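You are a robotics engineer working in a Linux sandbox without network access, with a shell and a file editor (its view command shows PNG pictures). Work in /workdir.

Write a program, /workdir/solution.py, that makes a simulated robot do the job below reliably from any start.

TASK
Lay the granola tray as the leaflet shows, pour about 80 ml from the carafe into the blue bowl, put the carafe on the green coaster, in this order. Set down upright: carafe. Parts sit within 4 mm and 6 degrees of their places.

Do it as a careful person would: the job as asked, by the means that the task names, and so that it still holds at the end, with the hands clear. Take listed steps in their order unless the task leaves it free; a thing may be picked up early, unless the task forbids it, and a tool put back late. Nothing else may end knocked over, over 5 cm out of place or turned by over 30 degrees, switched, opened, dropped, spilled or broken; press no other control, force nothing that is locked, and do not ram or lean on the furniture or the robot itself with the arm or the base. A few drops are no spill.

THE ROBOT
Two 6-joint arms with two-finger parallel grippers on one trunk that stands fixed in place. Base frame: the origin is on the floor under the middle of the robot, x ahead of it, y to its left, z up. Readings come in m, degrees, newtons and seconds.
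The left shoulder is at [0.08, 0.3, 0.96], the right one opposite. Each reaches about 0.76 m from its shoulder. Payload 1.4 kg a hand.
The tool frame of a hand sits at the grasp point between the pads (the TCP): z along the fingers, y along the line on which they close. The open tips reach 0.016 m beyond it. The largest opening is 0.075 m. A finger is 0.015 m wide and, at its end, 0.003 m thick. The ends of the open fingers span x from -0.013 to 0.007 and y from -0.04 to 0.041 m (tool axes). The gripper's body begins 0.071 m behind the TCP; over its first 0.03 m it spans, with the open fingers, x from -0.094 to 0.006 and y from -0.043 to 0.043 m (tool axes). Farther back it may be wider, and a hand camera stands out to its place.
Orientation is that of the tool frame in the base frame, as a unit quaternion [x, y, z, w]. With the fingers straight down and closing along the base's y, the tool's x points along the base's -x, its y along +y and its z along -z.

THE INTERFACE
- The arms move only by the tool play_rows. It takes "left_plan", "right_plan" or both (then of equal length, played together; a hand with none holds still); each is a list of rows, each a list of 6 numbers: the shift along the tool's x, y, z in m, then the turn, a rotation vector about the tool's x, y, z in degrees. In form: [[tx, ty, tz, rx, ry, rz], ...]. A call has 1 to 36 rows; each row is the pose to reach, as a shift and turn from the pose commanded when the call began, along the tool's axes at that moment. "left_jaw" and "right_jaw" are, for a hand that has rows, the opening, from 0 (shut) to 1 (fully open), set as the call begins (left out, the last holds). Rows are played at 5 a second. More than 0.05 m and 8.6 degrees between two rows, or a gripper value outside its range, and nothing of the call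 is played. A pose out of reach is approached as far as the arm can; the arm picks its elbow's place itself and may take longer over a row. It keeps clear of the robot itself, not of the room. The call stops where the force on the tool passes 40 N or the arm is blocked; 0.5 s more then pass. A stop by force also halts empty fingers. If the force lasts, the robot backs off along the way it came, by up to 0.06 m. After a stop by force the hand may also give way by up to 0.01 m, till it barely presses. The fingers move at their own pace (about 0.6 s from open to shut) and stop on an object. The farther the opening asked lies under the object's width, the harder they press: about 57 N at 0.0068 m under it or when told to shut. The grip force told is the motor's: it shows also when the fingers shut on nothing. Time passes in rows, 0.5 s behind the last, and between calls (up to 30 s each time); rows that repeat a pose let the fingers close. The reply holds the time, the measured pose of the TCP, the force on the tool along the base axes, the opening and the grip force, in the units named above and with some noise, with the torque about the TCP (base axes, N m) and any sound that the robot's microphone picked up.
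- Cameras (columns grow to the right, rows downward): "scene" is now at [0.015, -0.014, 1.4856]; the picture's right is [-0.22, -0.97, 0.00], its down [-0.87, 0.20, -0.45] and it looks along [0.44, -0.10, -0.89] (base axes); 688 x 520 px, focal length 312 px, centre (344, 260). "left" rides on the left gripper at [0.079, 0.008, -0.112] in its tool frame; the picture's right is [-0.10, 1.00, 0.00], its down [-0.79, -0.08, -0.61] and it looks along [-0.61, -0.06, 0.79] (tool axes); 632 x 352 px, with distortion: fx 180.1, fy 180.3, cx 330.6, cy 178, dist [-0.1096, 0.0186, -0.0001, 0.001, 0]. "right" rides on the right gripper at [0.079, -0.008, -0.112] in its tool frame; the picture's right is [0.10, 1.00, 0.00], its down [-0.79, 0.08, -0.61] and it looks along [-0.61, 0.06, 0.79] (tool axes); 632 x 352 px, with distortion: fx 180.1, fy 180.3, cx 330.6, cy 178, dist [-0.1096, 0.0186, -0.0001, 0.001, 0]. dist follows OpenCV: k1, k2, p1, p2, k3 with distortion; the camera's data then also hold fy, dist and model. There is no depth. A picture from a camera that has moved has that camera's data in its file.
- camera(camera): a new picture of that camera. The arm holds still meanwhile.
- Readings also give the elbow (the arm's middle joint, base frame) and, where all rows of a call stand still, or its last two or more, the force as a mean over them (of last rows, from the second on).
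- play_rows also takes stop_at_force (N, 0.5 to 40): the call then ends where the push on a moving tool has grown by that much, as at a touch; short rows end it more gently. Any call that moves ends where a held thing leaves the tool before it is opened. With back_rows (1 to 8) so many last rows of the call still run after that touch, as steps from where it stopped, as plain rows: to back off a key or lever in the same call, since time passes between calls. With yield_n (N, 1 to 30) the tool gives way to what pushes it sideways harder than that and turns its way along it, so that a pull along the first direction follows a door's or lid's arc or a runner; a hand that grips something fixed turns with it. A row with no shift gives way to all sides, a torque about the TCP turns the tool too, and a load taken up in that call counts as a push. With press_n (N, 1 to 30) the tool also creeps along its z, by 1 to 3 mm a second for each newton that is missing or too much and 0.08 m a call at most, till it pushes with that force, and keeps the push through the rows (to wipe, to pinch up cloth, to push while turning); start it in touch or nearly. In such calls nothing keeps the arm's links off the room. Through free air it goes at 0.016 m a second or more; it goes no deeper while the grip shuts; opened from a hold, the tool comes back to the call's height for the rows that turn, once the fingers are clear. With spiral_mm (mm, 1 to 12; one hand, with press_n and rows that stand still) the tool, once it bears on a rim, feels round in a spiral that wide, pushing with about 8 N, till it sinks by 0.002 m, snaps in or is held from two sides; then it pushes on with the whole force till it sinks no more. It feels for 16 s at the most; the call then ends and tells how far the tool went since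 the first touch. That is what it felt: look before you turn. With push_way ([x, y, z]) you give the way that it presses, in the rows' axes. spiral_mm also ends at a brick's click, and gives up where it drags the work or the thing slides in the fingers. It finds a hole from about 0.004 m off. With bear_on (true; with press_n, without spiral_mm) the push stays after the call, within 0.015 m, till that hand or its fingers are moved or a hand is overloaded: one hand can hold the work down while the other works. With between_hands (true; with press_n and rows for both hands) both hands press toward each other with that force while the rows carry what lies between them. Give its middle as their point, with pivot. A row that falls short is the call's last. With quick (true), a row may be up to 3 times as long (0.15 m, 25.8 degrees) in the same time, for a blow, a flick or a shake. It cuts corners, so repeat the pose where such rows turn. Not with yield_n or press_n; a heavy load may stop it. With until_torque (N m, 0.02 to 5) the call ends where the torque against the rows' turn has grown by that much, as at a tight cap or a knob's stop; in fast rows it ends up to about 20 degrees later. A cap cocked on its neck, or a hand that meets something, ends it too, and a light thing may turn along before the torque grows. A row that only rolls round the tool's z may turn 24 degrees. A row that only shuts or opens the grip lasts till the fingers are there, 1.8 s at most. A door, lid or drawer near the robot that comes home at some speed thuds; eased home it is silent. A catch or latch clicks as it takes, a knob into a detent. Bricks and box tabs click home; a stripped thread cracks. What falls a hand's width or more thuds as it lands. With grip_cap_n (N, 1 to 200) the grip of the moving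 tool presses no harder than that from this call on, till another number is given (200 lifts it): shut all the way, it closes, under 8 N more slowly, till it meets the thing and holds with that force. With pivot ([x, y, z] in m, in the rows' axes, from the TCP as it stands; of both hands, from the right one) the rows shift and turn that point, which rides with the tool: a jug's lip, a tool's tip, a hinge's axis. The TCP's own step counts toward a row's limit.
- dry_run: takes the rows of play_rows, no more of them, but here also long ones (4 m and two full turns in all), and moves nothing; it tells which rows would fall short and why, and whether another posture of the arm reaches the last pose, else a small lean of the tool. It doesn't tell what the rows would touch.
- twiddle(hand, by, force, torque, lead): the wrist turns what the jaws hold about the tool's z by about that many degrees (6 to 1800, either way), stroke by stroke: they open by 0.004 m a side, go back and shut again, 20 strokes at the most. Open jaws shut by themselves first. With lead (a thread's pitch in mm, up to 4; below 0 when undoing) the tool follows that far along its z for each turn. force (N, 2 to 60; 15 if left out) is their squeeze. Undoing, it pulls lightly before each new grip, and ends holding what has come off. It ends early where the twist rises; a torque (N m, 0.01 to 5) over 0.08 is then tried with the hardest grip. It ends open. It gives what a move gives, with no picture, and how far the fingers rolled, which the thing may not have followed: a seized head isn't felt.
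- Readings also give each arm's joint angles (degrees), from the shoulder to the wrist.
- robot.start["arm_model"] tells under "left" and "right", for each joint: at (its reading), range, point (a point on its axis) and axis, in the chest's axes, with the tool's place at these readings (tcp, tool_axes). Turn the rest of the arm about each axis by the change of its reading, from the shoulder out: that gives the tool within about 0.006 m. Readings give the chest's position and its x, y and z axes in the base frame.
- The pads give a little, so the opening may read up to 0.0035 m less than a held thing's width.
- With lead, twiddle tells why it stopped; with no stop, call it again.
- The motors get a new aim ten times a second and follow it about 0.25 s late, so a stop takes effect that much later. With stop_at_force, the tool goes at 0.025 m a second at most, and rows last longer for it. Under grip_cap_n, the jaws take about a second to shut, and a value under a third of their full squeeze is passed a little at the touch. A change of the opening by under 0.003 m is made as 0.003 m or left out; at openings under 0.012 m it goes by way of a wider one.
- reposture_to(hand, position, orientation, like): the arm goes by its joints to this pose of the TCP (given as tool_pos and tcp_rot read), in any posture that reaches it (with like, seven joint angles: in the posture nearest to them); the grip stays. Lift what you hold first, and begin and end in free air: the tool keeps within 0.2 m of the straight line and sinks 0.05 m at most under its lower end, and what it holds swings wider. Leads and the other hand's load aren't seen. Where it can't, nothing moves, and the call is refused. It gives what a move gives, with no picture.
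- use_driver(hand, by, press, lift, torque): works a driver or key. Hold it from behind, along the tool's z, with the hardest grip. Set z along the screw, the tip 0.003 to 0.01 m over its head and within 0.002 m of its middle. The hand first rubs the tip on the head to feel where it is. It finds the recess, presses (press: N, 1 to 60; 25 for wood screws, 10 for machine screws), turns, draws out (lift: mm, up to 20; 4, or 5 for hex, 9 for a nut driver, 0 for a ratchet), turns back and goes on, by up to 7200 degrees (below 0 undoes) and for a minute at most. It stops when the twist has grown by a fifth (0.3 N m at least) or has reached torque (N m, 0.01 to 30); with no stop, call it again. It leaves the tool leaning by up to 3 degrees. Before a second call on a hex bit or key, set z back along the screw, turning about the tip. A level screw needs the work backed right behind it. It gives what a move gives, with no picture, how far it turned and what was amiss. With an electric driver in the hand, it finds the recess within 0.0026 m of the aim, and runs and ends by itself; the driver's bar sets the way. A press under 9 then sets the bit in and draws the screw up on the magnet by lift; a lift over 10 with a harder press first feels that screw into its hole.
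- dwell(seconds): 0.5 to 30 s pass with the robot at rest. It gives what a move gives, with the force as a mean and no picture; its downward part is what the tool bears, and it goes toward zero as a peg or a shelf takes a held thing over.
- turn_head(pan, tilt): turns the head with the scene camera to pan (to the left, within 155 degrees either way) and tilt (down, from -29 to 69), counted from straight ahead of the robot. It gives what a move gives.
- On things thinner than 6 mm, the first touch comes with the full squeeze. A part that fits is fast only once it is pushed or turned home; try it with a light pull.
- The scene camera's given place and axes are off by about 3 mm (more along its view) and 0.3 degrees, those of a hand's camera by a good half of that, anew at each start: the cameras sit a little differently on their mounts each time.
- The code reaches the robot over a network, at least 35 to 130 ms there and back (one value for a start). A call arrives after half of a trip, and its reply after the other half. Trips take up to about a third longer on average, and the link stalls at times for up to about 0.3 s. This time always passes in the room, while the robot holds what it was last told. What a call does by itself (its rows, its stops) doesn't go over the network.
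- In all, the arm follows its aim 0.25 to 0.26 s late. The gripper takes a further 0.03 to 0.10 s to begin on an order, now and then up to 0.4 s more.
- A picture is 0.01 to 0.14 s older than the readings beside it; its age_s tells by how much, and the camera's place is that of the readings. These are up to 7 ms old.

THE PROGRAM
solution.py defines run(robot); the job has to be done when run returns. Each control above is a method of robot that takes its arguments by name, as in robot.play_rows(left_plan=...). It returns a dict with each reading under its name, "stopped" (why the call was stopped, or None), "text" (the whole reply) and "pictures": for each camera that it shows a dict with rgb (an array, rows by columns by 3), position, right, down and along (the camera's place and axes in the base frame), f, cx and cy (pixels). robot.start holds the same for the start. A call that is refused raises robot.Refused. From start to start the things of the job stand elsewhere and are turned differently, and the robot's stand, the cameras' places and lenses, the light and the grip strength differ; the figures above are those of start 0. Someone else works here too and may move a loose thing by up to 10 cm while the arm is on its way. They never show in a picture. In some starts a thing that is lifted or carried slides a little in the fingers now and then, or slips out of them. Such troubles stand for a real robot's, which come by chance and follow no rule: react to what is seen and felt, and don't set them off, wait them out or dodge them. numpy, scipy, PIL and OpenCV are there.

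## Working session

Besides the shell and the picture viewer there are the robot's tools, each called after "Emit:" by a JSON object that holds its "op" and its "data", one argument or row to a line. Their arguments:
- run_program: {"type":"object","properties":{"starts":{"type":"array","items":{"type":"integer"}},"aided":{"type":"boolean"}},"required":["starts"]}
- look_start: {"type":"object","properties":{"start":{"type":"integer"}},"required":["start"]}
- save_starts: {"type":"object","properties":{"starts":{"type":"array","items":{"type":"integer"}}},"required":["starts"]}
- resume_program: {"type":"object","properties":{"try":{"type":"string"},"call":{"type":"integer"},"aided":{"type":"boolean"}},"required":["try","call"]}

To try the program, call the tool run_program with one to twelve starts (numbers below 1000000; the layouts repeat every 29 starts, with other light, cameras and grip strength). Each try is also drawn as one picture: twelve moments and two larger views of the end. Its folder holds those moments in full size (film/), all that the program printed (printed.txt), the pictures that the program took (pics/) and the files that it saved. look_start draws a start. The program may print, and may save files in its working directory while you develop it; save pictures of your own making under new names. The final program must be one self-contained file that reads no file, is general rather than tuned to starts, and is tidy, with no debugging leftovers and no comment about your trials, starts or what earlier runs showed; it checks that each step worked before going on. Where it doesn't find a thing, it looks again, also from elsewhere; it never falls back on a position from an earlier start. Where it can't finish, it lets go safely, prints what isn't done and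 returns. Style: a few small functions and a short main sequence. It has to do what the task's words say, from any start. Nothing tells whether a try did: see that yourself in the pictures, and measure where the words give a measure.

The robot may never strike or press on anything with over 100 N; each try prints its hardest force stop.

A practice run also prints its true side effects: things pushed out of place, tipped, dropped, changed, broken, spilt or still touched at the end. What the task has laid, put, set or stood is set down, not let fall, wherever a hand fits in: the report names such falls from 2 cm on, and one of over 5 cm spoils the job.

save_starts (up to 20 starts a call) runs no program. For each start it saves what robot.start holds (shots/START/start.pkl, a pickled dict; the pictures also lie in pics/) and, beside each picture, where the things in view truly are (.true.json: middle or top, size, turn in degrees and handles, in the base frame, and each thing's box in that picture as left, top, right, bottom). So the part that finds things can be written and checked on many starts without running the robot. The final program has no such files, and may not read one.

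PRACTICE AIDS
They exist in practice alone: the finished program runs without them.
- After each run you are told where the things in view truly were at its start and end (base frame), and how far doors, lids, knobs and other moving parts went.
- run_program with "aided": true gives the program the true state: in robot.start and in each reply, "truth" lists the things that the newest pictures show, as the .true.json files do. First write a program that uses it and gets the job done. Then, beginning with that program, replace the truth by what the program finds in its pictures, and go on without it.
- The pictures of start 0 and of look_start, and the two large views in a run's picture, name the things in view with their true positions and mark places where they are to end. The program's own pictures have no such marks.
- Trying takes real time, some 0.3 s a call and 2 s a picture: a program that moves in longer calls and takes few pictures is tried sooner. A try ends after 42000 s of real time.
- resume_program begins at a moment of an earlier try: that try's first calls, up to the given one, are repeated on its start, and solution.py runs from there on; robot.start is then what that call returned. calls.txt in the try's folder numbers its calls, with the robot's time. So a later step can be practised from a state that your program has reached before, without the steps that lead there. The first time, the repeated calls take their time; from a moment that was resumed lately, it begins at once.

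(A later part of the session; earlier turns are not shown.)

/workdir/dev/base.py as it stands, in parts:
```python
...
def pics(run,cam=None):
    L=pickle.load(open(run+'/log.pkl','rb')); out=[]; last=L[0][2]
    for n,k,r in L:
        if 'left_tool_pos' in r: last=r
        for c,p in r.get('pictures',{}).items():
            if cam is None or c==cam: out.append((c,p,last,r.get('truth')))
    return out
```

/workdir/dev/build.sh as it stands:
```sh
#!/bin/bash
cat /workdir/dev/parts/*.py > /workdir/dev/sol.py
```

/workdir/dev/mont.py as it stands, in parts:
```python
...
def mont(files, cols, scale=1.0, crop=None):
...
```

```bash
cd /workdir/dev; cat spy.py an.py exp.py lv.py ev2.py util.py; cat ../solution.py; ls ..; ls ../tries 2>/dev/null || ls ../*/ | head -50; nproc; free -g
```

```text
"""logging round the program: every call, every fit with the truth beside it"""
import sys,pickle,traceback; sys.path.insert(0,'/workdir/dev')
import numpy as np, sol
from rec import Rec
def snapshot(T,v,th):
    who=T.arms+T.things
    return dict(mean=T.belief.mean.copy(),cov=T.belief.cov.astype(np.float32),arms=[(a.joints.copy(),a.opening) for a in T.arms],
        things=[(t.anchor,None if t.holder is None else who.index(t.holder)) for t in T.things],i=T.things.index(th))
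def freeze(T):
    who=T.arms+T.things
    return dict(mean=T.belief.mean.copy(),cov=T.belief.cov.copy(),arms=[{k:v for k,v in a.__dict__.items() if k not in('robot','belief')} for a in T.arms],
        things=[(t.anchor,None if t.holder is None else who.index(t.holder)) for t in T.things],extra={k:v for k,v in T.__dict__.items() if isinstance(v,(float,int,np.ndarray))})
def thaw(R,run,call):
    """the table as it was at a checkpoint of an earlier run"""
    import glob; d=sorted(glob.glob(f'/workdir/runs/{run}*'))[-1]; start,marks=pickle.load(open(d+'/marks.pkl','rb')); n=marks[call]
    now=R.start; R.start=start; R.log[0]=('start',None,start); T=sol.Table(R); who=T.arms+T.things; T.belief.mean,T.belief.cov=n['mean'],n['cov']
    for a,s in zip(T.arms,n['arms']): a.__dict__.update(s)
    for t,(a,h) in zip(T.things,n['things']): t.anchor,t.holder=a,None if h is None else who[h]
    T.__dict__.update(n.get('extra',{})); R.offset=call; return T
def wrap(robot):
    R=Rec(robot); R.fits=[]; R.events=[]; R.marks={}; R.offset=0
    fit=sol.View.fit
    def spy(v,th,*a,**k):
        sol.View.debug=None; before=th.pose(); T=R.table; snap=snapshot(T,v,th); ok=fit(v,th,*a,**k)
        R.fits.append(dict(snap=snap,call=max(i for i,x in enumerate(R.log) if x[0]=='camera'),name=th.kind.name,ok=ok,before=before,pose=th.pose(),cam=v.pose(),debug=sol.View.debug,
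            held=isinstance(th.holder,sol.Arm),tray=T.tray.pose() if T else None,sd=np.sqrt(np.diag(th.belief.cov)[th.error]),tools=[a.pose() for a in T.arms] if T else None))
        return ok
    sol.View.fit=spy
    init=sol.Table.__init__
    def made(s,*a,**k): init(s,*a,**k); R.table=s
    sol.Table.__init__=made
    def log(name):
        f=getattr(sol,name)
        def g(*a,**k):
            import copy; R.marks[R.offset+len(R.log)-1]=copy.deepcopy(freeze(R.table))
            R.events.append((len(R.log)-1,name,[x.kind.name if isinstance(x,sol.Thing) else x.side if isinstance(x,sol.Arm) else x for x in a if not isinstance(x,sol.Table)]))
            try: return f(*a,**k)
            except sol.Trouble as e: R.events.append((len(R.log)-1,'TROUBLE '+name,str(e))); raise
        setattr(sol,name,g)
    settle=sol.Arm.settle
    def settled(a,target,tol,point=np.eye(4)):
        n=len(R.log); g0=sol.gap(a.pose()@point,target); settle(a,target,tol,point)
        R.events.append((len(R.log)-1,'settle',dict(n=len(R.log)-n,g0=g0,g1=sol.gap(a.pose()@point,target),tol=tol,side=a.side)))
    sol.Arm.settle=settled
    sol.mark=lambda:print('mark',R.offset+len(R.log)-1)
    for n in ('mark','survey','pick','set_down','release','lay'): log(n)
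    return R
def go(robot,main):
    R=wrap(robot)
    try: main(R)
    except Exception: e=sys.exc_info(); print('EXC',repr(e[1]),[(f.name,f.lineno) for f in traceback.extract_tb(e[2]) if 'sol' in f.filename][-3:])
    finally:
        for n,k,r in R.log:
            if n not in ('camera','start'): r.pop('pictures',None)
        R.save(); pickle.dump((R.start,R.marks),open('marks.pkl','wb')); pickle.dump((R.fits,R.events),open('fits.pkl','wb'))
"""an.py RUN [name] [from to]: list the fits; an.py RUN show call[:name] ...: draw them"""
import sys,pickle,glob; sys.path.insert(0,'/workdir/dev')
from sol import *
import util as U
np.set_printoptions(precision=1,suppress=True,linewidth=200)
TN={'tray':'bamboo','bowl':'bowl','cluster':'cluster','spoon':'spoon','pot':'syrup','carafe':'carafe'}
KS={K.name:K for K in (TRAY,BOWL,CLUSTER,SPOON,POT,CARAFE,LEAFLET)}
def load(run):
    d=sorted(glob.glob(f'/workdir/runs/{run}*'))[-1]; L=pickle.load(open(d+'/log.pkl','rb')); F,E=pickle.load(open(d+'/fits.pkl','rb'))
    for f in F:
        while L[f['call']][0]!='camera': f['call']-=1
    return L,F,E
def mid(name,T): return (T@[0,0,{'tray':.01,'bowl':.024,'cluster':.0115,'spoon':.011,'pot':.022,'carafe':.056}[name],1])[:3]
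def err(L,f):
    tr=L[f['call']][2].get('truth'); 
    if not tr: return None
    T0=[t for t in tr+L[0][2]['truth'] if 'bamboo' in t['name']][0]; T0=shift(*T0['centre'][:2],.74)@spin(Z,rad(T0['yaw']))
    P=T0@inv(f['tray'])@f['pose'] if f['name']!='tray' else f['pose']; c=mid(f['name'],P); ts=[t for t in tr if TN[f['name']] in t['name'] and 'centre' in t]
    if not ts: return None
    t=min(ts,key=lambda t:norm(c-t['centre'])); return (c-t['centre'])*1e3,(deg(heading(P))-t['yaw']+180)%360-180,deg(slant(P)),t['tilt']
class Fake:
    def __init__(s,L,c): s.start=L[0][2]; s.r=L[c][2]
    def camera(s,camera): return s.r
    def turn_head(s,**k): pass
    def dwell(s,**k): pass
def restore(L,f):
    T=Table(Fake(L,f['call'])); n=f['snap']; who=T.arms+T.things; side=L[f['call']][1]['camera']
    for a,(q,o) in zip(T.arms,n['arms']): a.joints,a.opening=q,o
    for t,(a,h) in zip(T.things,n['things']): t.anchor,t.holder=a,None if h is None else who[h]
    if side!='scene': a=T.arms[side=='right']; a.read=lambda r:forward(a.base,a.joints)
    T.belief.mean=n['mean'].copy(); v=T.head_view() if side=='scene' else T.arms[side=='right'].look()
    T.belief.mean,T.belief.cov=n['mean'].copy(),n['cov'].astype(float)
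    return T,v,T.things[n['i']]
def refit(L,f):
    T,v,th=restore(L,f); View.debug=None; ok=T.see(v,th)
    return dict(f,ok=ok,pose=th.pose(),cam=v.pose(),tray=T.tray.pose(),debug=View.debug)
def picture(L,f,S=2,crop=True):
    p=list(L[f['call']][2]['pictures'].values())[0]; v=View(p,Belief(),lambda s:f['cam'],[]); im=U.big(p,S,0.75); K=KS[f['name']]
    for T,col in ((f['before'],(0,0,255)),(f['pose'],(255,0,0))):
        uv=np.vstack([v.pixels(v.silhouette(carry(T,o.points),f['cam'])[0]) for o in K.outlines]); U.dots(im,uv,S,col,1)
    d=f['debug']
    if d: r=d['rows']; U.dots(im,r[d['good']>.3,5:7],S,(0,255,255),1); U.dots(im,r[(d['good']<=.3)&(r[:,7]>.3),5:7],S,(255,0,255),1)
    if crop and len(uv):
        c=(uv.min(0)+uv.max(0))/2; h=min(max(np.ptp(uv,axis=0).max()/2+20,40),200)*S
        im=cv2.resize(cv2.getRectSubPix(im,(int(2*h),int(2*h)),tuple((c+.5)*S)),(400,400),interpolation=cv2.INTER_AREA)
    cv2.putText(im,'%d %s %s'%(f['call'],f['name'],f['ok']),(5,20),0,.6,(255,255,255),2); return im
if __name__=='__main__':
    L,F,E=load(sys.argv[1]); a=sys.argv[2:]; again=lambda f:f
    if a and a[0]=='re': a=a[1:]; again=lambda f:refit(L,f)
    if a and a[0] in('show','full'):
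        ims=[]; import os; os.system('rm -f /workdir/dev/a.png')
        for x in a[1:]:
            c,_,n=x.partition(':'); fs=[f for f in F if f['call']<=int(c) and (f['name']==n if n else f['name']!='tray')]
            ims+=[picture(L,again(fs[-1]),4,True) if a[0]=='show' else picture(L,again(fs[-1]),2,False)]
        cv2.imwrite('/workdir/dev/a.png',U.mont(ims,min(4,len(ims)) if a[0]=='show' else min(2,len(ims)),1 if a[0]=='show' or len(ims)==1 else .7)); sys.exit()
    names=a[0].split(',') if a else TN; lo,hi=(int(a[1]),int(a[2])) if len(a)>2 else (0,9999); out=[]
    for f in F:
        if f['name'] in names and lo<=f['call']<=hi:
            f=again(f); d=f['debug']; e=err(L,f)
            out.append((f['call'],'%d %s%s %s %s'%(f['call'],f['name'][:4],'*'*f['held'],'%d/%d'%(d['good'].sum(),len(d['good'])) if d else '-','' if f['ok'] else 'FAIL')+(' %s'%e[0]+(' y%.1f'%e[1] if f['name'] in('tray','spoon') else '')+(' t%.0f/%.0f'%e[2:] if max(e[2:])>1 else '') if e and (f['name']!='tray' or f['call']<8) else '')))
    out+=[(c+.5,'== %s %s'%(n,[x for x in r if isinstance(x,str)] if not isinstance(r,str) else r)) for c,n,r in E if lo<=c<=hi and n not in('lay','settle') and (n[:7]!='TROUBLE' or n[8:] not in('lay',))]
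    print(' | '.join(t for _,t in sorted(out,key=lambda x:x[0])).replace('| ==','\n=='))

def settles(E,lo=0,hi=9999):
    for c,n,r in E:
        if n=='settle' and lo<=c<=hi: print(c,r['side'][0],r['n'],np.r_[r['g0'][:3]*1e3,deg(r['g0'][3:])],'->',np.r_[r['g1'][:3]*1e3,deg(r['g1'][3:])])
from sol import *
import sol as S
def tour(t,arm,things,n,rng,dist=(0.0,0.06)):
    t.take_turn(arm); arm.jaw(WIDEST); ob=t.obstacles(); poses=[]
    for th in things:
        c=th.pose()[:3,3]; k=0
        for _ in range(400):
            tool=shift(*c)@spin(Z,rng.uniform(0,6.28))@grips([(0,0,25)],[rng.uniform(-15,55)],[rng.uniform(-15,15)])[0]@shift(z=-rng.uniform(*dist))
            if slack(arm.joints_for(tool))>rad(10) and tool[2,3]>.79 and clearance(tool[None],gripper(WIDEST),ob)[0]>.018 and min(carry(tool,np.vstack(gripper(WIDEST)))[:,2])>.775:
                poses.append(tool); k+=1
                if k==n: break
    while poses:
        i=int(np.argmin([norm(arm.joints_for(p)-arm.joints) for p in poses])); t.travel(arm,poses.pop(i)); v=arm.look(); t.see(v,t.tray)
        for th in things: t.see(v,th)
def observer(t,arm,way,avoid):
    best=None; b=t.bowl.pose()[:3,3]+(0,0,.04)
    for az in rad(np.arange(0,360,10)):
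        for el in rad([10,15,20,30]):
            for up in rad([15,25]):
              for d in (.24,.27,.3,.34):
                eye=b-d*np.array([np.cos(az)*np.cos(el),np.sin(az)*np.cos(el),-np.sin(el)])
                tool=spin(Z,az)@grips([(0,0,0)],[52-deg(el)+deg(up)])[0]; tool[:3,3]+=eye-(tool@arm.mount)[:3,3]
                s=slack(arm.joints_for(tool))
                if s<rad(6): continue
                g=min(clearance(tool[None],gripper(WIDEST),t.obstacles())[0]+.03,clearance(tool[None],gripper(WIDEST),avoid)[0])
                if g>.045:
                    c=abs(np.cos(az-way))+d+el*.3
                    if best is None or c<best[0]: best=(c,tool,deg(az),deg(el),d)
    print('observer',best[2:]); return best[1]
def pour_at(t,arm,lip,ways,tilts,margin=8,pace=6,watch=True):
    """lip: (radius, height) mm; the lip lies over a gap between the clusters"""
    c=t.carafe; ob=t.obstacles(c); held=c.within(arm); pieces=gripper(arm.opening)+[carry(held,CARAFE.solid)]; tray=t.tray.pose()@BOWL_PLACE; opts=[]
    def poses(gapd,way,side,tl): return tray@spin(Z,gapd)@shift(lip[0]*MM,0,lip[1]*MM)@spin(Z,np.pi+way)@spin(Y,rad(tl))@shift(-LIP_RADIUS,0,-LIP_HEIGHT)@spin(Z,-side)
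    for gapd in rad([30,150,270]):
        for way in rad(ways):
            for side in rad([-45,-30,-15,0,15,30,45]):
                tl=np.array([88,70,50,25,0]); T=shift(z=np.cos(rad(tl))**2*.11)@poses(gapd,way,side,tl)@inv(held)
                opts.append((strain(arm,T[None],gripper(arm.opening),ob)[0]+abs(side)+abs(way),gapd,way,side))
    cost,gapd,way,side=min(opts); print('plan',cost,deg([gapd,way,side]))
    def tools(tl):
        T=poses(gapd,way,side,np.array(tl,float))@inv(held); return shift(z=lift_over(T,pieces,ob,margin*MM))@T
    print('lip heights',[(a,round(1e3*((T@held@spin(Z,side)@[LIP_RADIUS,0,LIP_HEIGHT,1])[2]-tray[2,3]))) for a,T in zip(tilts,tools(tilts))])
    arm.glide(*route(arm,shift(z=.01)@tools([0])[0],pieces,ob,held),pace=18*MM)
    S.check_hold(t,arm,c); held=c.within(arm)
    arm.glide(*arm.joints_for(shift(z=.006)@tools([10,20,30,40,45])),pace=12*MM)
    v=arm.look(); t.see(v,t.tray); t.see(v,c); held=c.within(arm)
    other=t.arms[0]
    if watch:
        t.travel(other,observer(t,other,heading(tray)+gapd+np.pi+way,np.vstack([carry(T,np.vstack(pieces)) for T in tools([45,60,75,85])]))); t.see(other.look(),t.tray)
    at=45
    for tilt in tilts:
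        arm.follow(arm.joints_for(tools(np.linspace(at,tilt,int(pace)+1)[1:]))); at=tilt
        if watch: r=t.robot.camera(camera='left')
        else: r=t.robot.log[-1][2]
        print(len(t.robot.log)-1,tilt,round(deg(slant(c.pose())),1),[(x['tilt'],np.round((np.array(x['centre'])-(c.pose()@[0,0,.056,1])[:3])*1e3).tolist()) for x in r['truth'] if x['name']=='carafe'],end='; ')
    t.robot.dwell(seconds=3); t.see(arm.look(),t.tray); print('end look',len(t.robot.log)-1)
    if watch: other.look()
    arm.glide(*arm.joints_for(shift(z=.004)@tools(np.linspace(at,45,6)[1:])),pace=15*MM)
    if watch: other.look(); t.park(other)
    arm.glide(*arm.joints_for(shift(z=.006)@tools(np.linspace(45,0,6)[1:])),pace=15*MM)
    S.check_hold(t,arm,c); print('level look',len(t.robot.log)-1)
def take(t):
    arm=t.arms[1]; c=t.carafe; costs,sides=grip_costs(arm,CARAFE,c.pose(),t.obstacles(c))
    c.put(c.pose()@sides[0],ROUGH); S.pick(t,arm,c,CARAFE.grips[0]); return arm
def leave(t,arm):
    c=t.carafe; held=c.within(arm); P=t.tray.pose()@COASTER@ROUND; T=P@inv(held)
    k=strain(arm,np.stack([T,hover(T)],1),gripper(WIDEST),t.obstacles(c)).argmin(); S.set_down(t,arm,c,COASTER@ROUND[k])
def pour2(t,arm,lip,gapd,way,side,end,rate,margin=7,wait=3,back=25,place=BOWL_PLACE):
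    """lip: (radius, height) mm; rate in degrees a second"""
    c=t.carafe; ob=t.obstacles(c); held=c.within(arm); pieces=gripper(arm.opening)+[carry(held,CARAFE.solid)]; gapd,way,side=rad([gapd,way,side])
    def tools(tl):
        T=t.tray.pose()@place@spin(Z,gapd)@shift(lip[0]*MM,0,lip[1]*MM)@spin(Z,np.pi+way)@spin(Y,rad(np.array(tl,float)))@shift(-LIP_RADIUS,0,-LIP_HEIGHT)@spin(Z,-side)@inv(held)
        return shift(z=lift_over(T,pieces,t.obstacles(c),margin*MM))@T
    print('slack',deg(slack(arm.joints_for(tools([0,45,70,end])))).round())
    arm.glide(*route(arm,shift(z=.01)@tools([0])[0],pieces,ob,held),pace=18*MM)
    S.check_hold(t,arm,c); held=c.within(arm); print('level look',len(t.robot.log)-1)
    arm.glide(*arm.joints_for(shift(z=.006)@tools([10,20,30,40,45])),pace=12*MM)
    v=arm.look(); t.see(v,t.tray); t.see(v,c); held=c.within(arm)
    def tell():
        r=t.robot.log[-1][2]; T0=[x for x in t.robot.start['truth'] if 'bamboo' in x['name']][0]; G=shift(*T0['centre'][:2],.74)@spin(Z,rad(T0['yaw']))@inv(t.tray.pose())
        print(len(t.robot.log)-1,round(deg(slant(c.pose())),1),[(x['tilt'],np.round((np.array(x['centre'])-(G@c.pose()@[0,0,.056,1])[:3])*1e3).tolist()) for x in r['truth'] if x['name']=='carafe'])
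    tell()
    arm.follow(arm.joints_for(tools(np.linspace(45,end,int((end-45)/rate*5)+1)[1:])))
    t.robot.camera(camera='right'); t.robot.dwell(seconds=wait); t.see(arm.look(),t.tray); tell()
    arm.follow(arm.joints_for(shift(z=.004)@tools(np.linspace(end,45,int((end-45)/back*5)+1)[1:])))
    arm.glide(*arm.joints_for(shift(z=.006)@tools(np.linspace(45,0,6)[1:])),pace=15*MM)
    S.check_hold(t,arm,c); print('level look',len(t.robot.log)-1)
def inspect(t):
    right,left=t.arms[::-1]; c=t.carafe; held=c.within(right)
    S.bring(t,right,c,levelled(shift(.42,-.42)@spin(Z,0),.8))
    for az,back in ((-30,70),(-80,60)):
        t.travel(left,shift(*t.bowl.pose()[:3,3])@spin(Z,rad(az))@grips([(-back+50,0,130)],[-8])[0]); left.look()
from an import *
def rect(L,F,c,S=6):
    f=[f for f in F if f['call']<=c and f['name']=='carafe'][-1]; f=refit(L,f); p=L[f['call']][2]['pictures']['right']; P=f['pose']
    C=inv(P)@f['cam']; d=-C[:3,3]*(1,1,0); d/=norm(d); o=-d*.0255      # plane that touches the near wall
    im=U.plane_view(p,C,o,np.cross(d,[0,0,1]),[0,0,1],(-30,30),(-4,116),S=S,gain=(1,99.5)); cv2.putText(im,'%d cam %.0f'%(f['call'],C[2,3]*1e3),(5,20),0,.7,(0,0,255),2); return im
if __name__=='__main__':
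    ims=[]
    for a in sys.argv[1:]:
        run,cs=a.split(':'); L,F,E=load(run); ims+=[rect(L,F,int(c)) for c in cs.split(',')]
    cv2.imwrite('/workdir/dev/a.png',U.mont(ims,min(5,len(ims)),1))
from ev1 import *
import glob,json
def cases():
    for s in (0,1,3,6,9,11,14,18):
        c,p,r,tr=U.pics(f'/workdir/runs/009_start{s}')[3]; yield 'r%d'%s,p,tr
    if len(sys.argv)>1:
      for s in range(40):
        yield 's%d'%s,pickle.load(open(f'/workdir/shots/{s}/start.pkl','rb'))['pictures']['scene'],json.load(open(glob.glob(f'/workdir/shots/{s}/pics/*scene*.true.json')[0]))['things']
for name,p,tr in cases():
    C=camera_pose(p); v=View(p,Belief(),lambda s:C,[]); t0=time.time()
    A=area(.25,.75,-.7,.55,.74); cast=np.median(v.sample(v.tone,v.pixels(A)).reshape(-1,3),0).astype(np.float32)
    A=area(.45,.95,-.35,.35,.74); f=search(v,LEAFLET,cast,A,1); Lf=f[0][1]; line='%s leaf %.2f (%.0f,%.0f,%.0f)'%(name,f[0][0],*(Lf[:2,3]*1e3),deg(heading(Lf)))
    for t in U.truth_of(tr,'breakfast leaflet'): line+='[%.0f,%.0f,%.0f]'%(t['centre'][0]*1e3-96,t['centre'][1]*1e3,t['yaw']+90)
    for n,K in KIND.items():
        A=area(.15,.8,-.8,.7,.74 if K is TRAY else .744); loc=carry(inv(Lf),A); ok=~((loc[...,0]>-.02)&(np.abs(loc[...,1])<.3))
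        f=search(v,K,cast,A,ok); Ts=[tp(t) for t in U.truth_of(tr,n) if 'centre' in t]
        good=[[(s,norm((G-T)[:2,3])*1e3,deg(heading(inv(G)@T))) for s,T in f if norm((G-T)[:2,3])<.02][:1] for G in Ts]; good=sum(good,[])
        bad=[(s,T) for s,T in f if all(norm((G-T)[:2,3])>.05 for G in Ts)]
        line+=' | %s '%K.name[:4]+(('%.2f e%.0f'%(min(g[0] for g in good),max(g[1] for g in good))+(' y%.0f'%good[0][2] if K.headings is not None else '')) if len(good)>=max(1,len(Ts)) else 'MISS')+(' /%.2f@%.0f,%.0f'%(bad[0][0],*bad[0][1][:2,3]*100) if bad else '')
    print(line,'%.1fs'%(time.time()-t0))
import sys; sys.path.insert(0,'/workdir/dev')
from kin import *
from base import proj,projc,rays,pics
from mont import mont
np.set_printoptions(precision=2,suppress=True,linewidth=200)
def truth_of(tr,name): return [t for t in tr if name in t['name']]
def tray_truth(tr):
    t=truth_of(tr,'bamboo')[0]; return shift(t['centre'][0],t['centre'][1],0.74)@spin(Z,rad(t['yaw']))
def circ(c,r,z,n=60):
    a=np.linspace(0,2*np.pi,n,endpoint=False); return np.c_[c[0]+r*np.cos(a),c[1]+r*np.sin(a),np.full(n,z)]
def seg(a,b,n=30): return np.linspace(a,b,n)
def rect(hx,hy,z,n=30):
    c=[(-hx,-hy,z),(hx,-hy,z),(hx,hy,z),(-hx,hy,z)]; return np.vstack([seg(c[i],c[(i+1)%4],n) for i in range(4)])
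def app(T,P): return np.asarray(P)@T[:3,:3].T+T[:3,3]
def big(p,s=3,gamma=0.7): return cv2.resize((255*(p['rgb'][...,::-1]/255.)**gamma).astype(np.uint8),None,fx=s,fy=s,interpolation=cv2.INTER_CUBIC)
def dots(im,uv,s=3,col=(0,0,255),r=1):
    for u,v in uv:
        if np.isfinite(u) and abs(u)<3000 and abs(v)<3000: cv2.circle(im,(int(round((u+.5)*s*16-8)),int(round((v+.5)*s*16-8))),int(r*16),col,-1,cv2.LINE_AA,4)
def draw(im,p,C,P,s=3,col=(0,0,255),r=1):
    Xc=app(inv(C),P); Xc=Xc[Xc[:,2]>0.3*np.hypot(Xc[:,0],Xc[:,1])]; dots(im,projc(p,Xc),s,col,r)
def plane_view(p,C,o,ex,ey,xr,yr,S=6,gamma=.8,grid=10,gain=None):
    """picture resampled on the plane o + x ex + y ey (x, y in mm)"""
    gx,gy=np.meshgrid(xr[0]+(np.arange(int((xr[1]-xr[0])*S))+.5)/S,yr[1]-(np.arange(int((yr[1]-yr[0])*S))+.5)/S)
    W=np.array(o)+gx[...,None]*1e-3*np.array(ex)+gy[...,None]*1e-3*np.array(ey)
    uv=proj(p,C,W).astype(np.float32); im=cv2.remap(p['rgb'][...,::-1].astype(np.float32),uv[...,0],uv[...,1],cv2.INTER_CUBIC).clip(0,255)
    if gain: lo,hi=np.percentile(im,gain); im=((im-lo)/(hi-lo)*255).clip(0,255)
    im=(255*(im/255)**gamma).astype(np.uint8)
    if grid:
      for x in range(int(np.ceil(xr[0]/grid))*grid,int(xr[1])+1,grid):
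        for y in range(int(np.ceil(yr[0]/grid))*grid,int(yr[1])+1,grid):
            cv2.circle(im,(int((x-xr[0])*S),int((yr[1]-y)*S)),1,(0,0,255) if x==0 or y==0 else (255,0,0),-1)
    return im
def side_view(p,C,o,xr,yr,**k):
    d=np.array(o)-C[:3,3]; d[2]=0; d/=norm(d); return plane_view(p,C,o,np.cross(d,[0,0,1]),[0,0,1],xr,yr,**k)
import sys; sys.path.insert(0,'/workdir/dev')
import importlib.util
spec=importlib.util.spec_from_file_location('mytrace','/workdir/dev/spy.py'); tr=importlib.util.module_from_spec(spec); spec.loader.exec_module(tr)
from sol import *
S=tr.sol
def run(robot): tr.go(robot,main)
import exp
def main(robot):
    t=tr.thaw(robot,'016',444); arm=t.arms[1]; held=t.carafe.within(arm); opts=[]
    for x in (-60,0,60):
      place=on_tray(x,-150)
      for way in range(0,360,10):
        for side in (-30,-15,0,15,30):
            tl=np.array([0,25,45,60,80]); T=t.tray.pose()@place@shift(0,0,.15)@spin(Z,np.pi+rad(way))@spin(Y,rad(tl))@shift(-LIP_RADIUS,0,-LIP_HEIGHT)@spin(Z,-rad(side))@inv(held)
            opts.append((slack(arm.joints_for(T)).min(),x,way,side))
    s,x,way,side=max(opts); print(deg(s),x,way,side)
    exp.pour2(t,arm,(0,150),0,way,side,80,8,place=on_tray(x,-150))
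    robot.dwell(seconds=5); arm.look()
dev
pics
runs
shots
solution.py
start0
../dev/:
__pycache__
a.png
an.py
b.png
ba.pkl
ba.py
base.py
build.sh
cal1.py
cal2.py
cal3.py
ctl.py
ev1.py
ev2.py
exp.py
fric.py
fric2.py
head.txt
kin.py
last2.py
lay.py
lead.py
leaf.pkl
leaf.py
leaflet_top.png
lv.py
mont.py
parts
plan0.py
rec.py
see.py
shapes.py
sol.py
spy.py
t1.py
t2.py
tab.py
util.py

../pics/:

../runs/:
003_start6
004_start0
005_start7
006_start2
006_start4
007_start10
008_start5
2
               total        used        free      shared  buff/cache   available
Mem:               3           0           3           0           0           3
Swap:              0           0           0
```

```bash
cd /workdir; ls runs; du -sh runs shots; df -h . | tail -1; ls runs/014_start15 runs/014_start15/film; cat dev/rec.py dev/ev1.py | head -60
```

```text
003_start6
004_start0
005_start7
006_start2
006_start4
007_start10
008_start5
009_start0
009_start1
009_start11
009_start14
009_start18
009_start3
009_start6
009_start9
010_start14
011_start18
012_start18
013_start18
014_start15
015_start15
016_start15
017_start15
018_start15
019_start15
020_start15
866M	runs
138M	shots
/dev/vda        252G  2.5G   79G   4% /
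runs/014_start15:
calls.txt
film
film.png
fits.pkl
log.pkl
marks.pkl
pics
printed.txt
solution.py

runs/014_start15/film:
00_0s.png
01_29s.png
02_58s.png
03_91s.png
04_118s.png
05_152s.png
06_189s.png
07_238s.png
08_298s.png
09_389s.png
10_481s.png
11_556s.png
import pickle
class Rec:
    """logging proxy round the robot"""
    def __init__(s,robot):
        s.r=robot; s.start=robot.start; s.Refused=robot.Refused; s.log=[('start',None,robot.start)]
    def __getattr__(s,name):
        f=getattr(s.r,name)
        def call(**k):
            r=f(**k); s.log.append((name,k,r)); return r
        return call
    def save(s,f='log.pkl'): pickle.dump(s.log,open(f,'wb'))
import sys,pickle; sys.path.insert(0,'/workdir/dev')
from sol import *
import util as U, time
np.set_printoptions(precision=1,suppress=True,linewidth=200)
class Fake:
    def __init__(s,st): s.start=st
    def camera(s,camera): return s.next
KIND={'bamboo':TRAY,'bowl':BOWL,'cluster':CLUSTER,'spoon':SPOON,'syrup':POT,'carafe':CARAFE}
def tp(t,z=0.744): return shift(*t['centre'][:2],z)@spin(Z,rad(t['yaw']))
def overlay(v,th,S=4,size=90):
    d=v.debug; cam=inv(th.pose())@v.pose(); r=d['rows']; uv=v.pixels(r[:,:3],cam); c=uv.mean(0)
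    im=U.big({'rgb':v.rgb},S,0.7); U.dots(im,uv,S,(255,0,0),1); U.dots(im,r[d['good']>.3,5:7],S,(0,255,255),1); U.dots(im,r[(d['good']<=.3)&(r[:,7]>.3),5:7],S,(0,0,255),1)
    h=max(np.ptp(uv,axis=0).max()/2+12,25)*S
    return cv2.resize(cv2.getRectSubPix(im,(int(2*h),int(2*h)),tuple((c+.5)*S)),(size*4,size*4),interpolation=cv2.INTER_AREA)
def process(run,cb):
    L=pickle.load(open(run+'/log.pkl','rb')); rb=Fake(L[0][2]); B=Belief(); arms={h:Arm(rb,B,h) for h in ('left','right')}
    se=B.add(spread(3,5,.3,.3)); tray=Thing(B,TRAY); th=Thing(B,None); i=0
    for n,k,r in L[1:]:
        if n!='camera': continue
        c=k['camera']; tr=r['truth']; rb.next=r
        if c=='scene':
            C=camera_pose(r['pictures'][c]); v=View(r['pictures'][c],B,lambda s,C=C:C@as_pose(s[se]),se)
            if tray.anchor is None: T0=tp(U.truth_of(tr,'bamboo')[0],.74); tray.put(T0,spread(.3,0,0,.3))
        else: v=arms[c].look()
        ok=v.fit(tray); cb(i,c,v,tray,ok,T0,B,arms,se)
        name={2:'bowl',3:'cluster',4:'cluster',6:'spoon',7:'syrup',8:'carafe'}.get(i)
        if name:
            t=U.truth_of(tr,name); t=min(t,key=lambda t:norm(np.subtract(t['centre'],arms[c].pose()[:3,3]))); th.kind=KIND[name]; th.put(tp(t),spread(3,1,0.2,3))
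            ok=v.fit(th); cb(i,c,v,th,ok,tp(t),B,arms,se)
        i+=1
if __name__=='__main__':
    ims=[]
    def cb(i,c,v,th,ok,T,B,arms,se):
        if not hasattr(v,'debug'): return
        d=v.debug; e=as_twist(inv(T)@th.pose())
        if th.kind is not TRAY or i==0: print(i,c,th.kind.name,ok,'%d/%d'%(d['good'].sum(),len(d['good'])),'doubt %.0f'%d['doubt'],'swell',np.round(d['swell']*10),'err',(th.pose()-T)[:3,3]*1e3,'%.1f'%deg(e[5]),*([B.mean[se][:3]*1e3] if i==0 else []))
        if i in (2,4,6,7,8) and th.kind is not TRAY: ims.append(overlay(v,th))
        del v.debug
    for s in sys.argv[1:]: process(f'/workdir/runs/009_start{s}',cb)
    cv2.imwrite('/workdir/dev/a.png',U.mont(ims,5,1))
```

View /workdir/start0/pics/000_scene.png

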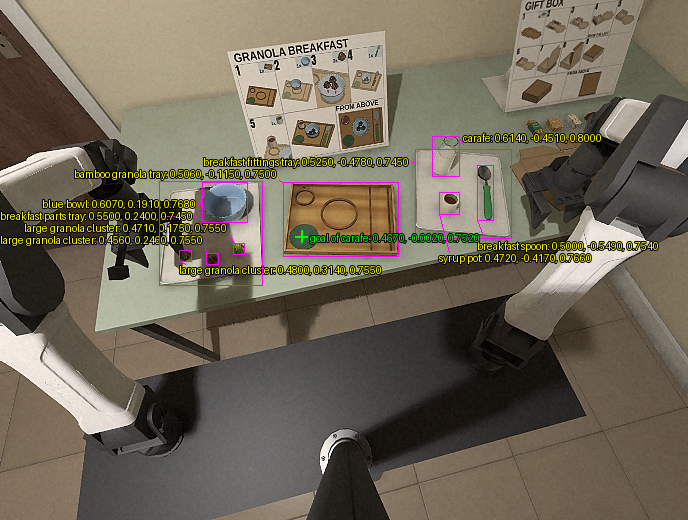

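```bash
cd /workdir/dev; ./build.sh; python ev2.py all 2>&1 | cut -c1-260
```

```text
r0 leaf 0.76 (762,-121,2) | tray 0.88 e4 y-1 | bowl 0.71 e9 | clus 0.89 e6 /0.49@44,4 | spoo 0.97 e13 y-2 /0.49@38,-50 | pot 0.90 e6 /0.40@80,-78 | cara 1.02 e8 /0.59@49,-50 2.9s
r1 leaf 0.65 (591,-40,-2) | tray 0.94 e6 y1 | bowl 0.81 e5 | clus MISS /0.73@53,-78 | spoo 0.95 e7 y-0 /0.46@28,-39 | pot 0.89 e5 /0.50@31,23 | cara MISS /0.66@74,-78 2.5s
r3 leaf 0.72 (689,96,-2) | tray 0.91 e5 y1 | bowl 0.75 e4 | clus 0.89 e5 /0.72@63,-66 | spoo 0.83 e4 y-0 /0.35@66,-71 | pot 0.90 e4 /0.40@76,-62 | cara 0.98 e1 /0.72@56,-31 2.5s
r6 leaf 0.74 (703,-3,4) | tray 0.92 e9 y0 | bowl 0.73 e13 | clus 0.92 e9 /0.72@64,-79 | spoo 0.97 e18 y-1 /0.35@66,-83 | pot 0.80 e13 /0.44@59,-16 | cara 1.01 e19 /0.68@50,-43 2.4s
r9 leaf 0.64 (595,-58,6) | tray 0.94 e4 y-0 | bowl 0.72 e3 | clus 0.70 e6 /0.50@33,4 | spoo 0.94 e7 y3 /0.47@30,-55 | pot 0.95 e3 /0.40@44,-58 | cara 0.95 e8 /0.66@57,-5 2.9s
r11 leaf 0.68 (731,-47,6) | tray 0.88 e0 y-0 | bowl 0.78 e3 | clus 0.86 e4 /0.58@42,3 | spoo 0.77 e10 y3 /0.30@68,-83 | pot 0.73 e2 /0.44@58,3 | cara 0.97 e4 /0.67@58,-44 2.4s
r14 leaf 0.68 (647,100,2) | tray 0.94 e3 y0 /0.38@39,6 | bowl 0.73 e4 | clus 0.66 e8 /0.70@58,-66 | spoo 0.92 e6 y-3 /0.33@61,-70 | pot 0.97 e4 /0.40@72,-79 | cara 0.94 e5 /0.65@41,-35 2.5s
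r18 leaf 0.64 (594,86,-2) | tray 0.97 e7 y0 /0.39@38,3 | bowl 0.71 e8 | clus 0.63 e7 /0.68@54,-71 | spoo 0.89 e7 y-3 /0.32@56,-76 | pot 0.96 e4 /0.40@76,-80 | cara 0.97 e7 /0.65@75,-71 2.7s
s0 leaf 0.65 (762,-121,2) | tray 0.87 e4 y-1 | bowl 0.78 e6 | clus 0.50 e8 /0.61@44,-72 | spoo 0.94 e13 y-2 /0.44@37,-52 | pot 0.87 e6 /0.38@63,-47 | cara 0.88 e8 /0.52@54,30 2.7s
s1 leaf 0.61 (633,-51,2)[588,-45,-2] | tray 0.90 e8 y1 | bowl 0.73 e6 /0.28@62,-20 | clus 0.54 e8 /0.50@24,9 | spoo 0.93 e6 y3 /0.58@46,-35 | pot 0.85 e1 /0.40@28,-58 | cara MISS /0.56@59,-5 2.6s
s2 leaf 0.64 (710,-166,6)[697,-165,4] | tray 0.90 e2 y-1 | bowl 0.77 e8 | clus 0.70 e7 /0.49@38,5 | spoo 0.93 e7 y3 /0.37@45,-39 | pot MISS /0.38@20,-53 | cara 0.57 e4 /0.56@34,59 2.6s
s3 leaf 0.65 (720,95,0)[683,95,-2] | tray 0.71 e5 y1 | bowl 0.38 e12 /0.27@50,34 | clus 0.76 e5 /0.44@42,24 | spoo 0.81 e4 y-0 /0.46@47,25 | pot 0.65 e7 /0.42@47,14 | cara MISS /0.58@46,33 2.7s
s4 leaf 0.60 (727,-178,0)[680,-175,-4] | tray 0.87 e6 y-0 | bowl 0.75 e8 | clus 0.74 e4 /0.51@41,-44 | spoo 0.70 e13 y-4 /0.44@52,-54 | pot 0.65 e7 /0.37@20,-43 | cara MISS /0.57@69,-13 2.6s
s5 leaf 0.68 (699,5,-2) | tray 0.89 e7 y-0 | bowl 0.86 e9 | clus 0.61 e9 /0.47@44,5 | spoo MISS /0.25@82,49 | pot 0.93 e4 /0.38@23,-49 | cara MISS /0.59@47,-51 2.6s
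s6 leaf 0.74 (703,-3,4) | tray 0.94 e9 y0 | bowl 0.69 e10 | clus 0.76 e9 /0.51@63,1 | spoo MISS /0.25@45,-54 | pot 0.94 e13 /0.40@18,-53 | cara MISS /0.75@40,-42 2.6s
s7 leaf 0.61 (622,-42,0)[567,-32,-1] | tray 0.90 e8 y-1 /0.36@45,-10 | bowl 0.89 e10 | clus 0.57 e15 /0.46@60,-15 | spoo MISS /0.73@56,-40 | pot 0.90 e13 /0.37@77,55 | cara MISS /0.59@34,56 2.6s
s8 leaf 0.67 (692,82,2)[672,90,3] | tray 0.71 e7 y-0 | bowl 0.23 e5 /0.24@40,69 | clus 0.75 e7 /0.64@63,-66 | spoo 0.87 e7 y1 /0.38@42,16 | pot MISS /0.40@56,14 | cara MISS /0.57@48,38 2.6s
s9 leaf 0.56 (636,-52,0)[570,-46,1] | tray 0.92 e4 y-0 | bowl 0.88 e1 /0.31@62,-21 | clus 0.48 e5 /0.53@60,-16 | spoo MISS /0.78@30,-41 | pot 0.44 e12 /0.37@78,60 | cara MISS /0.61@30,-58 2.6s
s10 leaf 0.60 (678,21,0)[643,29,-2] | tray 0.91 e5 y-1 /0.37@49,-8 | bowl 0.53 e7 | clus 0.54 e8 /0.55@50,-36 | spoo 0.92 e4 y3 /0.41@40,-50 | pot 0.59 e5 /0.38@27,-57 | cara MISS /0.58@42,-30 2.6s
s11 leaf 0.74 (696,-37,2) | tray 0.93 e0 y-0 | bowl 0.81 e3 | clus 0.69 e5 /0.58@43,-71 | spoo 0.75 e2 y-0 /0.26@61,-81 | pot 0.62 e4 /0.40@76,-78 | cara 0.88 e4 /0.67@49,35 2.6s
s12 leaf 0.66 (668,-80,4)[646,-73,5] | tray 0.92 e8 y-1 /0.39@48,-8 | bowl 0.83 e10 | clus 0.45 e10 /0.54@56,3 | spoo 0.77 e13 y2 /0.48@36,-41 | pot MISS /0.37@24,-54 | cara MISS /0.56@41,-37 2.7s
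s13 leaf 0.64 (745,114,6)[694,115,3] | tray 0.79 e13 y1 | bowl MISS /0.24@44,70 | clus 0.64 e5 /0.66@64,-66 | spoo 0.80 e9 y-0 /0.40@64,-69 | pot MISS /0.40@16,-48 | cara 0.78 e13 /0.64@43,39 2.6s
s14 leaf 0.62 (657,107,-2)[642,100,3] | tray 0.85 e3 y0 | bowl 0.53 e20 /0.30@49,34 | clus 0.70 e8 /0.54@63,-66 | spoo MISS /0.32@57,-65 | pot MISS /0.46@33,13 | cara 0.84 e2 /0.69@43,40 2.6s
s15 leaf 0.66 (671,-2,2)[626,3,0] | tray 0.89 e4 y-0 | bowl 0.69 e4 /0.20@15,21 | clus 0.54 e8 /0.51@64,18 | spoo 0.93 e9 y-1 /0.39@48,-52 | pot 0.90 e6 /0.35@20,-46 | cara MISS /0.61@63,-1 2.5s
s16 leaf 0.71 (734,26,2) | tray 0.86 e10 y-1 /0.36@49,-0 | bowl 0.55 e13 /0.33@60,27 | clus 0.77 e7 /0.62@53,-58 | spoo 0.95 e14 y1 /0.40@50,-44 | pot 0.69 e13 /0.39@22,-52 | cara MISS /0.59@51,35 2.5s
s17 leaf 0.68 (727,-44,2) | tray 0.87 e6 y1 | bowl 0.75 e7 | clus 0.72 e10 /0.68@51,-62 | spoo 0.96 e2 y-2 /0.51@41,-42 | pot 0.90 e4 /0.40@21,-56 | cara 0.53 e5 /0.58@68,-4 2.5s
s18 leaf 0.58 (626,79,2)[580,83,-1] | tray 0.91 e8 y0 | bowl 0.79 e8 | clus 0.66 e3 /0.50@61,-2 | spoo 0.46 e16 y-3 /0.57@55,-40 | pot 0.86 e9 /0.40@31,-61 | cara 0.73 e7 /0.59@24,51 2.5s
s19 leaf 0.70 (713,18,4) | tray 0.93 e9 y-2 | bowl 0.30 e16 /0.29@54,24 | clus 0.81 e18 /0.64@56,-64 | spoo MISS /0.28@32,-11 | pot 0.41 e18 /0.39@20,-49 | cara MISS /0.76@49,37 2.5s
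s20 leaf 0.62 (689,-126,-4)[646,-129,-6] | tray 0.93 e7 y-0 | bowl 0.80 e7 | clus 0.45 e8 /0.50@29,-1 | spoo 0.54 e7 y-18 /0.37@51,-54 | pot 0.87 e6 /0.38@78,63 | cara MISS /0.52@64,-12 2.4s
s21 leaf 0.72 (706,42,4) | tray 0.89 e2 y-2 | bowl 0.66 e7 | clus 0.50 e8 /0.66@63,-77 | spoo 0.95 e8 y3 /0.42@65,-81 | pot 0.91 e6 /0.39@75,-73 | cara 1.01 e6 /0.62@50,40 2.6s
s22 leaf 0.66 (622,128,2)[584,127,-1] | tray 0.76 e9 y0 | bowl 0.66 e6 | clus 0.65 e10 /0.53@58,-65 | spoo 0.92 e7 y-3 /0.50@51,-36 | pot 0.80 e4 /0.45@50,11 | cara 0.85 e5 /0.60@58,11 2.5s
s23 leaf 0.65 (671,110,-2)[639,106,3] | tray 0.85 e9 y-0 | bowl 0.64 e5 /0.32@55,38 | clus 0.73 e11 /0.51@52,-60 | spoo 0.88 e5 y1 /0.40@45,-27 | pot 0.61 e4 /0.43@38,14 | cara 0.73 e4 /0.59@65,9 2.5s
s24 leaf 0.70 (741,-40,2) | tray 0.69 e6 y-0 /0.30@47,-2 | bowl 0.45 e14 /0.30@55,25 | clus 0.63 e5 /0.50@56,-63 | spoo 0.78 e19 y-2 /0.38@40,16 | pot 0.73 e2 /0.44@51,17 | cara 0.52 e3 /0.55@70,69 2.4s
s25 leaf 0.71 (689,-100,2)[647,-99,-1] | tray 0.90 e10 y0 | bowl 0.81 e9 | clus 0.61 e13 /0.47@67,-21 | spoo MISS /0.25@67,-32 | pot MISS /0.38@25,-52 | cara MISS /0.56@40,-40 2.3s
s26 leaf 0.66 (686,-26,10)[637,-11,7] | tray 0.79 e9 y1 | bowl 0.53 e7 /0.31@46,37 | clus 0.69 e5 /0.58@30,-71 | spoo 0.62 e5 y-0 /0.37@27,12 | pot 0.88 e5 /0.40@43,14 | cara 0.79 e3 /0.72@42,38 2.5s
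s27 leaf 0.70 (707,2,6) | tray 0.59 e11 y1 /0.28@46,8 | bowl 0.40 e14 /0.30@45,37 | clus 0.78 e6 /0.46@63,-65 | spoo MISS /0.77@50,-35 | pot 0.86 e9 /0.45@37,11 | cara 0.88 e8 /0.62@38,41 2.4s
s28 leaf 0.62 (748,14,-4) | tray 0.88 e1 y1 | bowl 0.74 e6 | clus 0.59 e4 /0.70@45,-70 | spoo 0.96 e7 y2 /0.28@70,-84 | pot 0.89 e3 /0.38@59,-56 | cara 0.85 e5 /0.57@49,-36 2.7s
s29 leaf 0.66 (857,-138,2) | tray 0.90 e6 y-1 | bowl 0.80 e3 /0.36@79,-27 | clus 0.59 e10 /0.61@44,-71 | spoo 0.94 e4 y1 /0.43@37,-50 | pot 0.90 e2 /0.39@62,-46 | cara 0.97 e2 /0.59@55,30 2.4s
s30 leaf 0.65 (629,-51,2)[588,-45,-2] | tray 0.89 e6 y1 | bowl 0.78 e7 | clus 0.59 e8 /0.53@24,9 | spoo 0.94 e4 y3 /0.66@45,-35 | pot 0.89 e3 /0.36@29,-59 | cara MISS /0.59@58,-5 2.4s
s31 leaf 0.61 (717,-177,6)[697,-165,4] | tray 0.91 e6 y-1 | bowl 0.74 e7 | clus 0.68 e8 /0.47@25,-46 | spoo 0.95 e13 y3 /0.46@43,-50 | pot MISS /0.40@39,27 | cara 0.73 e15 /0.58@75,69 2.4s
s32 leaf 0.72 (713,91,0)[683,95,-2] | tray 0.71 e5 y1 | bowl 0.35 e17 /0.26@50,33 | clus 0.80 e11 /0.73@62,-66 | spoo 0.78 e8 y-0 /0.44@46,25 | pot 0.49 e11 /0.41@53,15 | cara MISS /0.59@67,7 2.4s
s33 leaf 0.65 (699,-175,-4)[680,-175,-4] | tray 0.92 e6 y-0 | bowl 0.72 e12 | clus 0.70 e11 /0.48@34,0 | spoo 0.93 e13 y-4 /0.50@52,-55 | pot 0.65 e8 /0.40@19,-51 | cara MISS /0.67@43,-38 2.4s
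s34 leaf 0.58 (703,5,-2) | tray 0.89 e7 y-0 | bowl 0.82 e13 | clus 0.61 e9 /0.47@45,5 | spoo MISS /0.25@52,7 | pot 0.88 e7 /0.40@20,-50 | cara MISS /0.53@68,-1 2.4s
s35 leaf 0.74 (706,5,2) | tray 0.93 e7 y0 | bowl 0.74 e7 | clus 0.76 e6 /0.50@64,2 | spoo 0.44 e13 y8 /0.25@51,-53 | pot 0.92 e3 /0.40@19,-53 | cara MISS /0.70@48,38 2.3s
s36 leaf 0.60 (647,-32,-8)[567,-32,-1] | tray 0.90 e3 y-1 | bowl 0.85 e7 /0.30@61,-19 | clus 0.61 e7 /0.51@59,-14 | spoo MISS /0.77@53,-40 | pot 0.87 e5 /0.38@72,69 | cara MISS /0.57@57,-4 2.4s
s37 leaf 0.63 (704,72,10)[672,90,3] | tray 0.74 e7 y-0 | bowl MISS /0.25@43,70 | clus 0.73 e7 /0.70@62,-66 | spoo 0.86 e3 y-2 /0.39@45,19 | pot MISS /0.43@50,14 | cara MISS /0.62@47,37 2.4s
s38 leaf 0.65 (616,-51,6)[570,-46,1] | tray 0.88 e4 y-0 | bowl 0.89 e4 | clus 0.67 e3 /0.48@54,-80 | spoo MISS /0.83@30,-40 | pot MISS /0.38@16,-47 | cara MISS /0.61@57,-5 2.3s
s39 leaf 0.65 (664,28,-4)[643,29,-2] | tray 0.88 e8 y-1 | bowl 0.51 e7 /0.28@55,25 | clus 0.70 e10 /0.56@52,-36 | spoo 0.97 e14 y3 /0.38@44,-45 | pot 0.65 e10 /0.38@26,-56 | cara MISS /0.65@51,38 2.3s
```

```bash
cd /workdir/dev; cat > v1.py <<'E'
from ev1 import *
ims=[]
for s in (0,1,3,6,9,11,14,18):
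    c,p,r,tr=U.pics(f'/workdir/runs/009_start{s}')[3]
    im=p['rgb'][90:330,60:620,::-1].copy(); im=cv2.resize(im,None,fx=1.6,fy=1.6,interpolation=cv2.INTER_CUBIC); cv2.putText(im,str(s),(5,20),0,.7,(0,0,255),2); ims.append(im)
cv2.imwrite('a.png',U.mont(ims,2,1))
E
python v1.py
```

```text
(no output)
```

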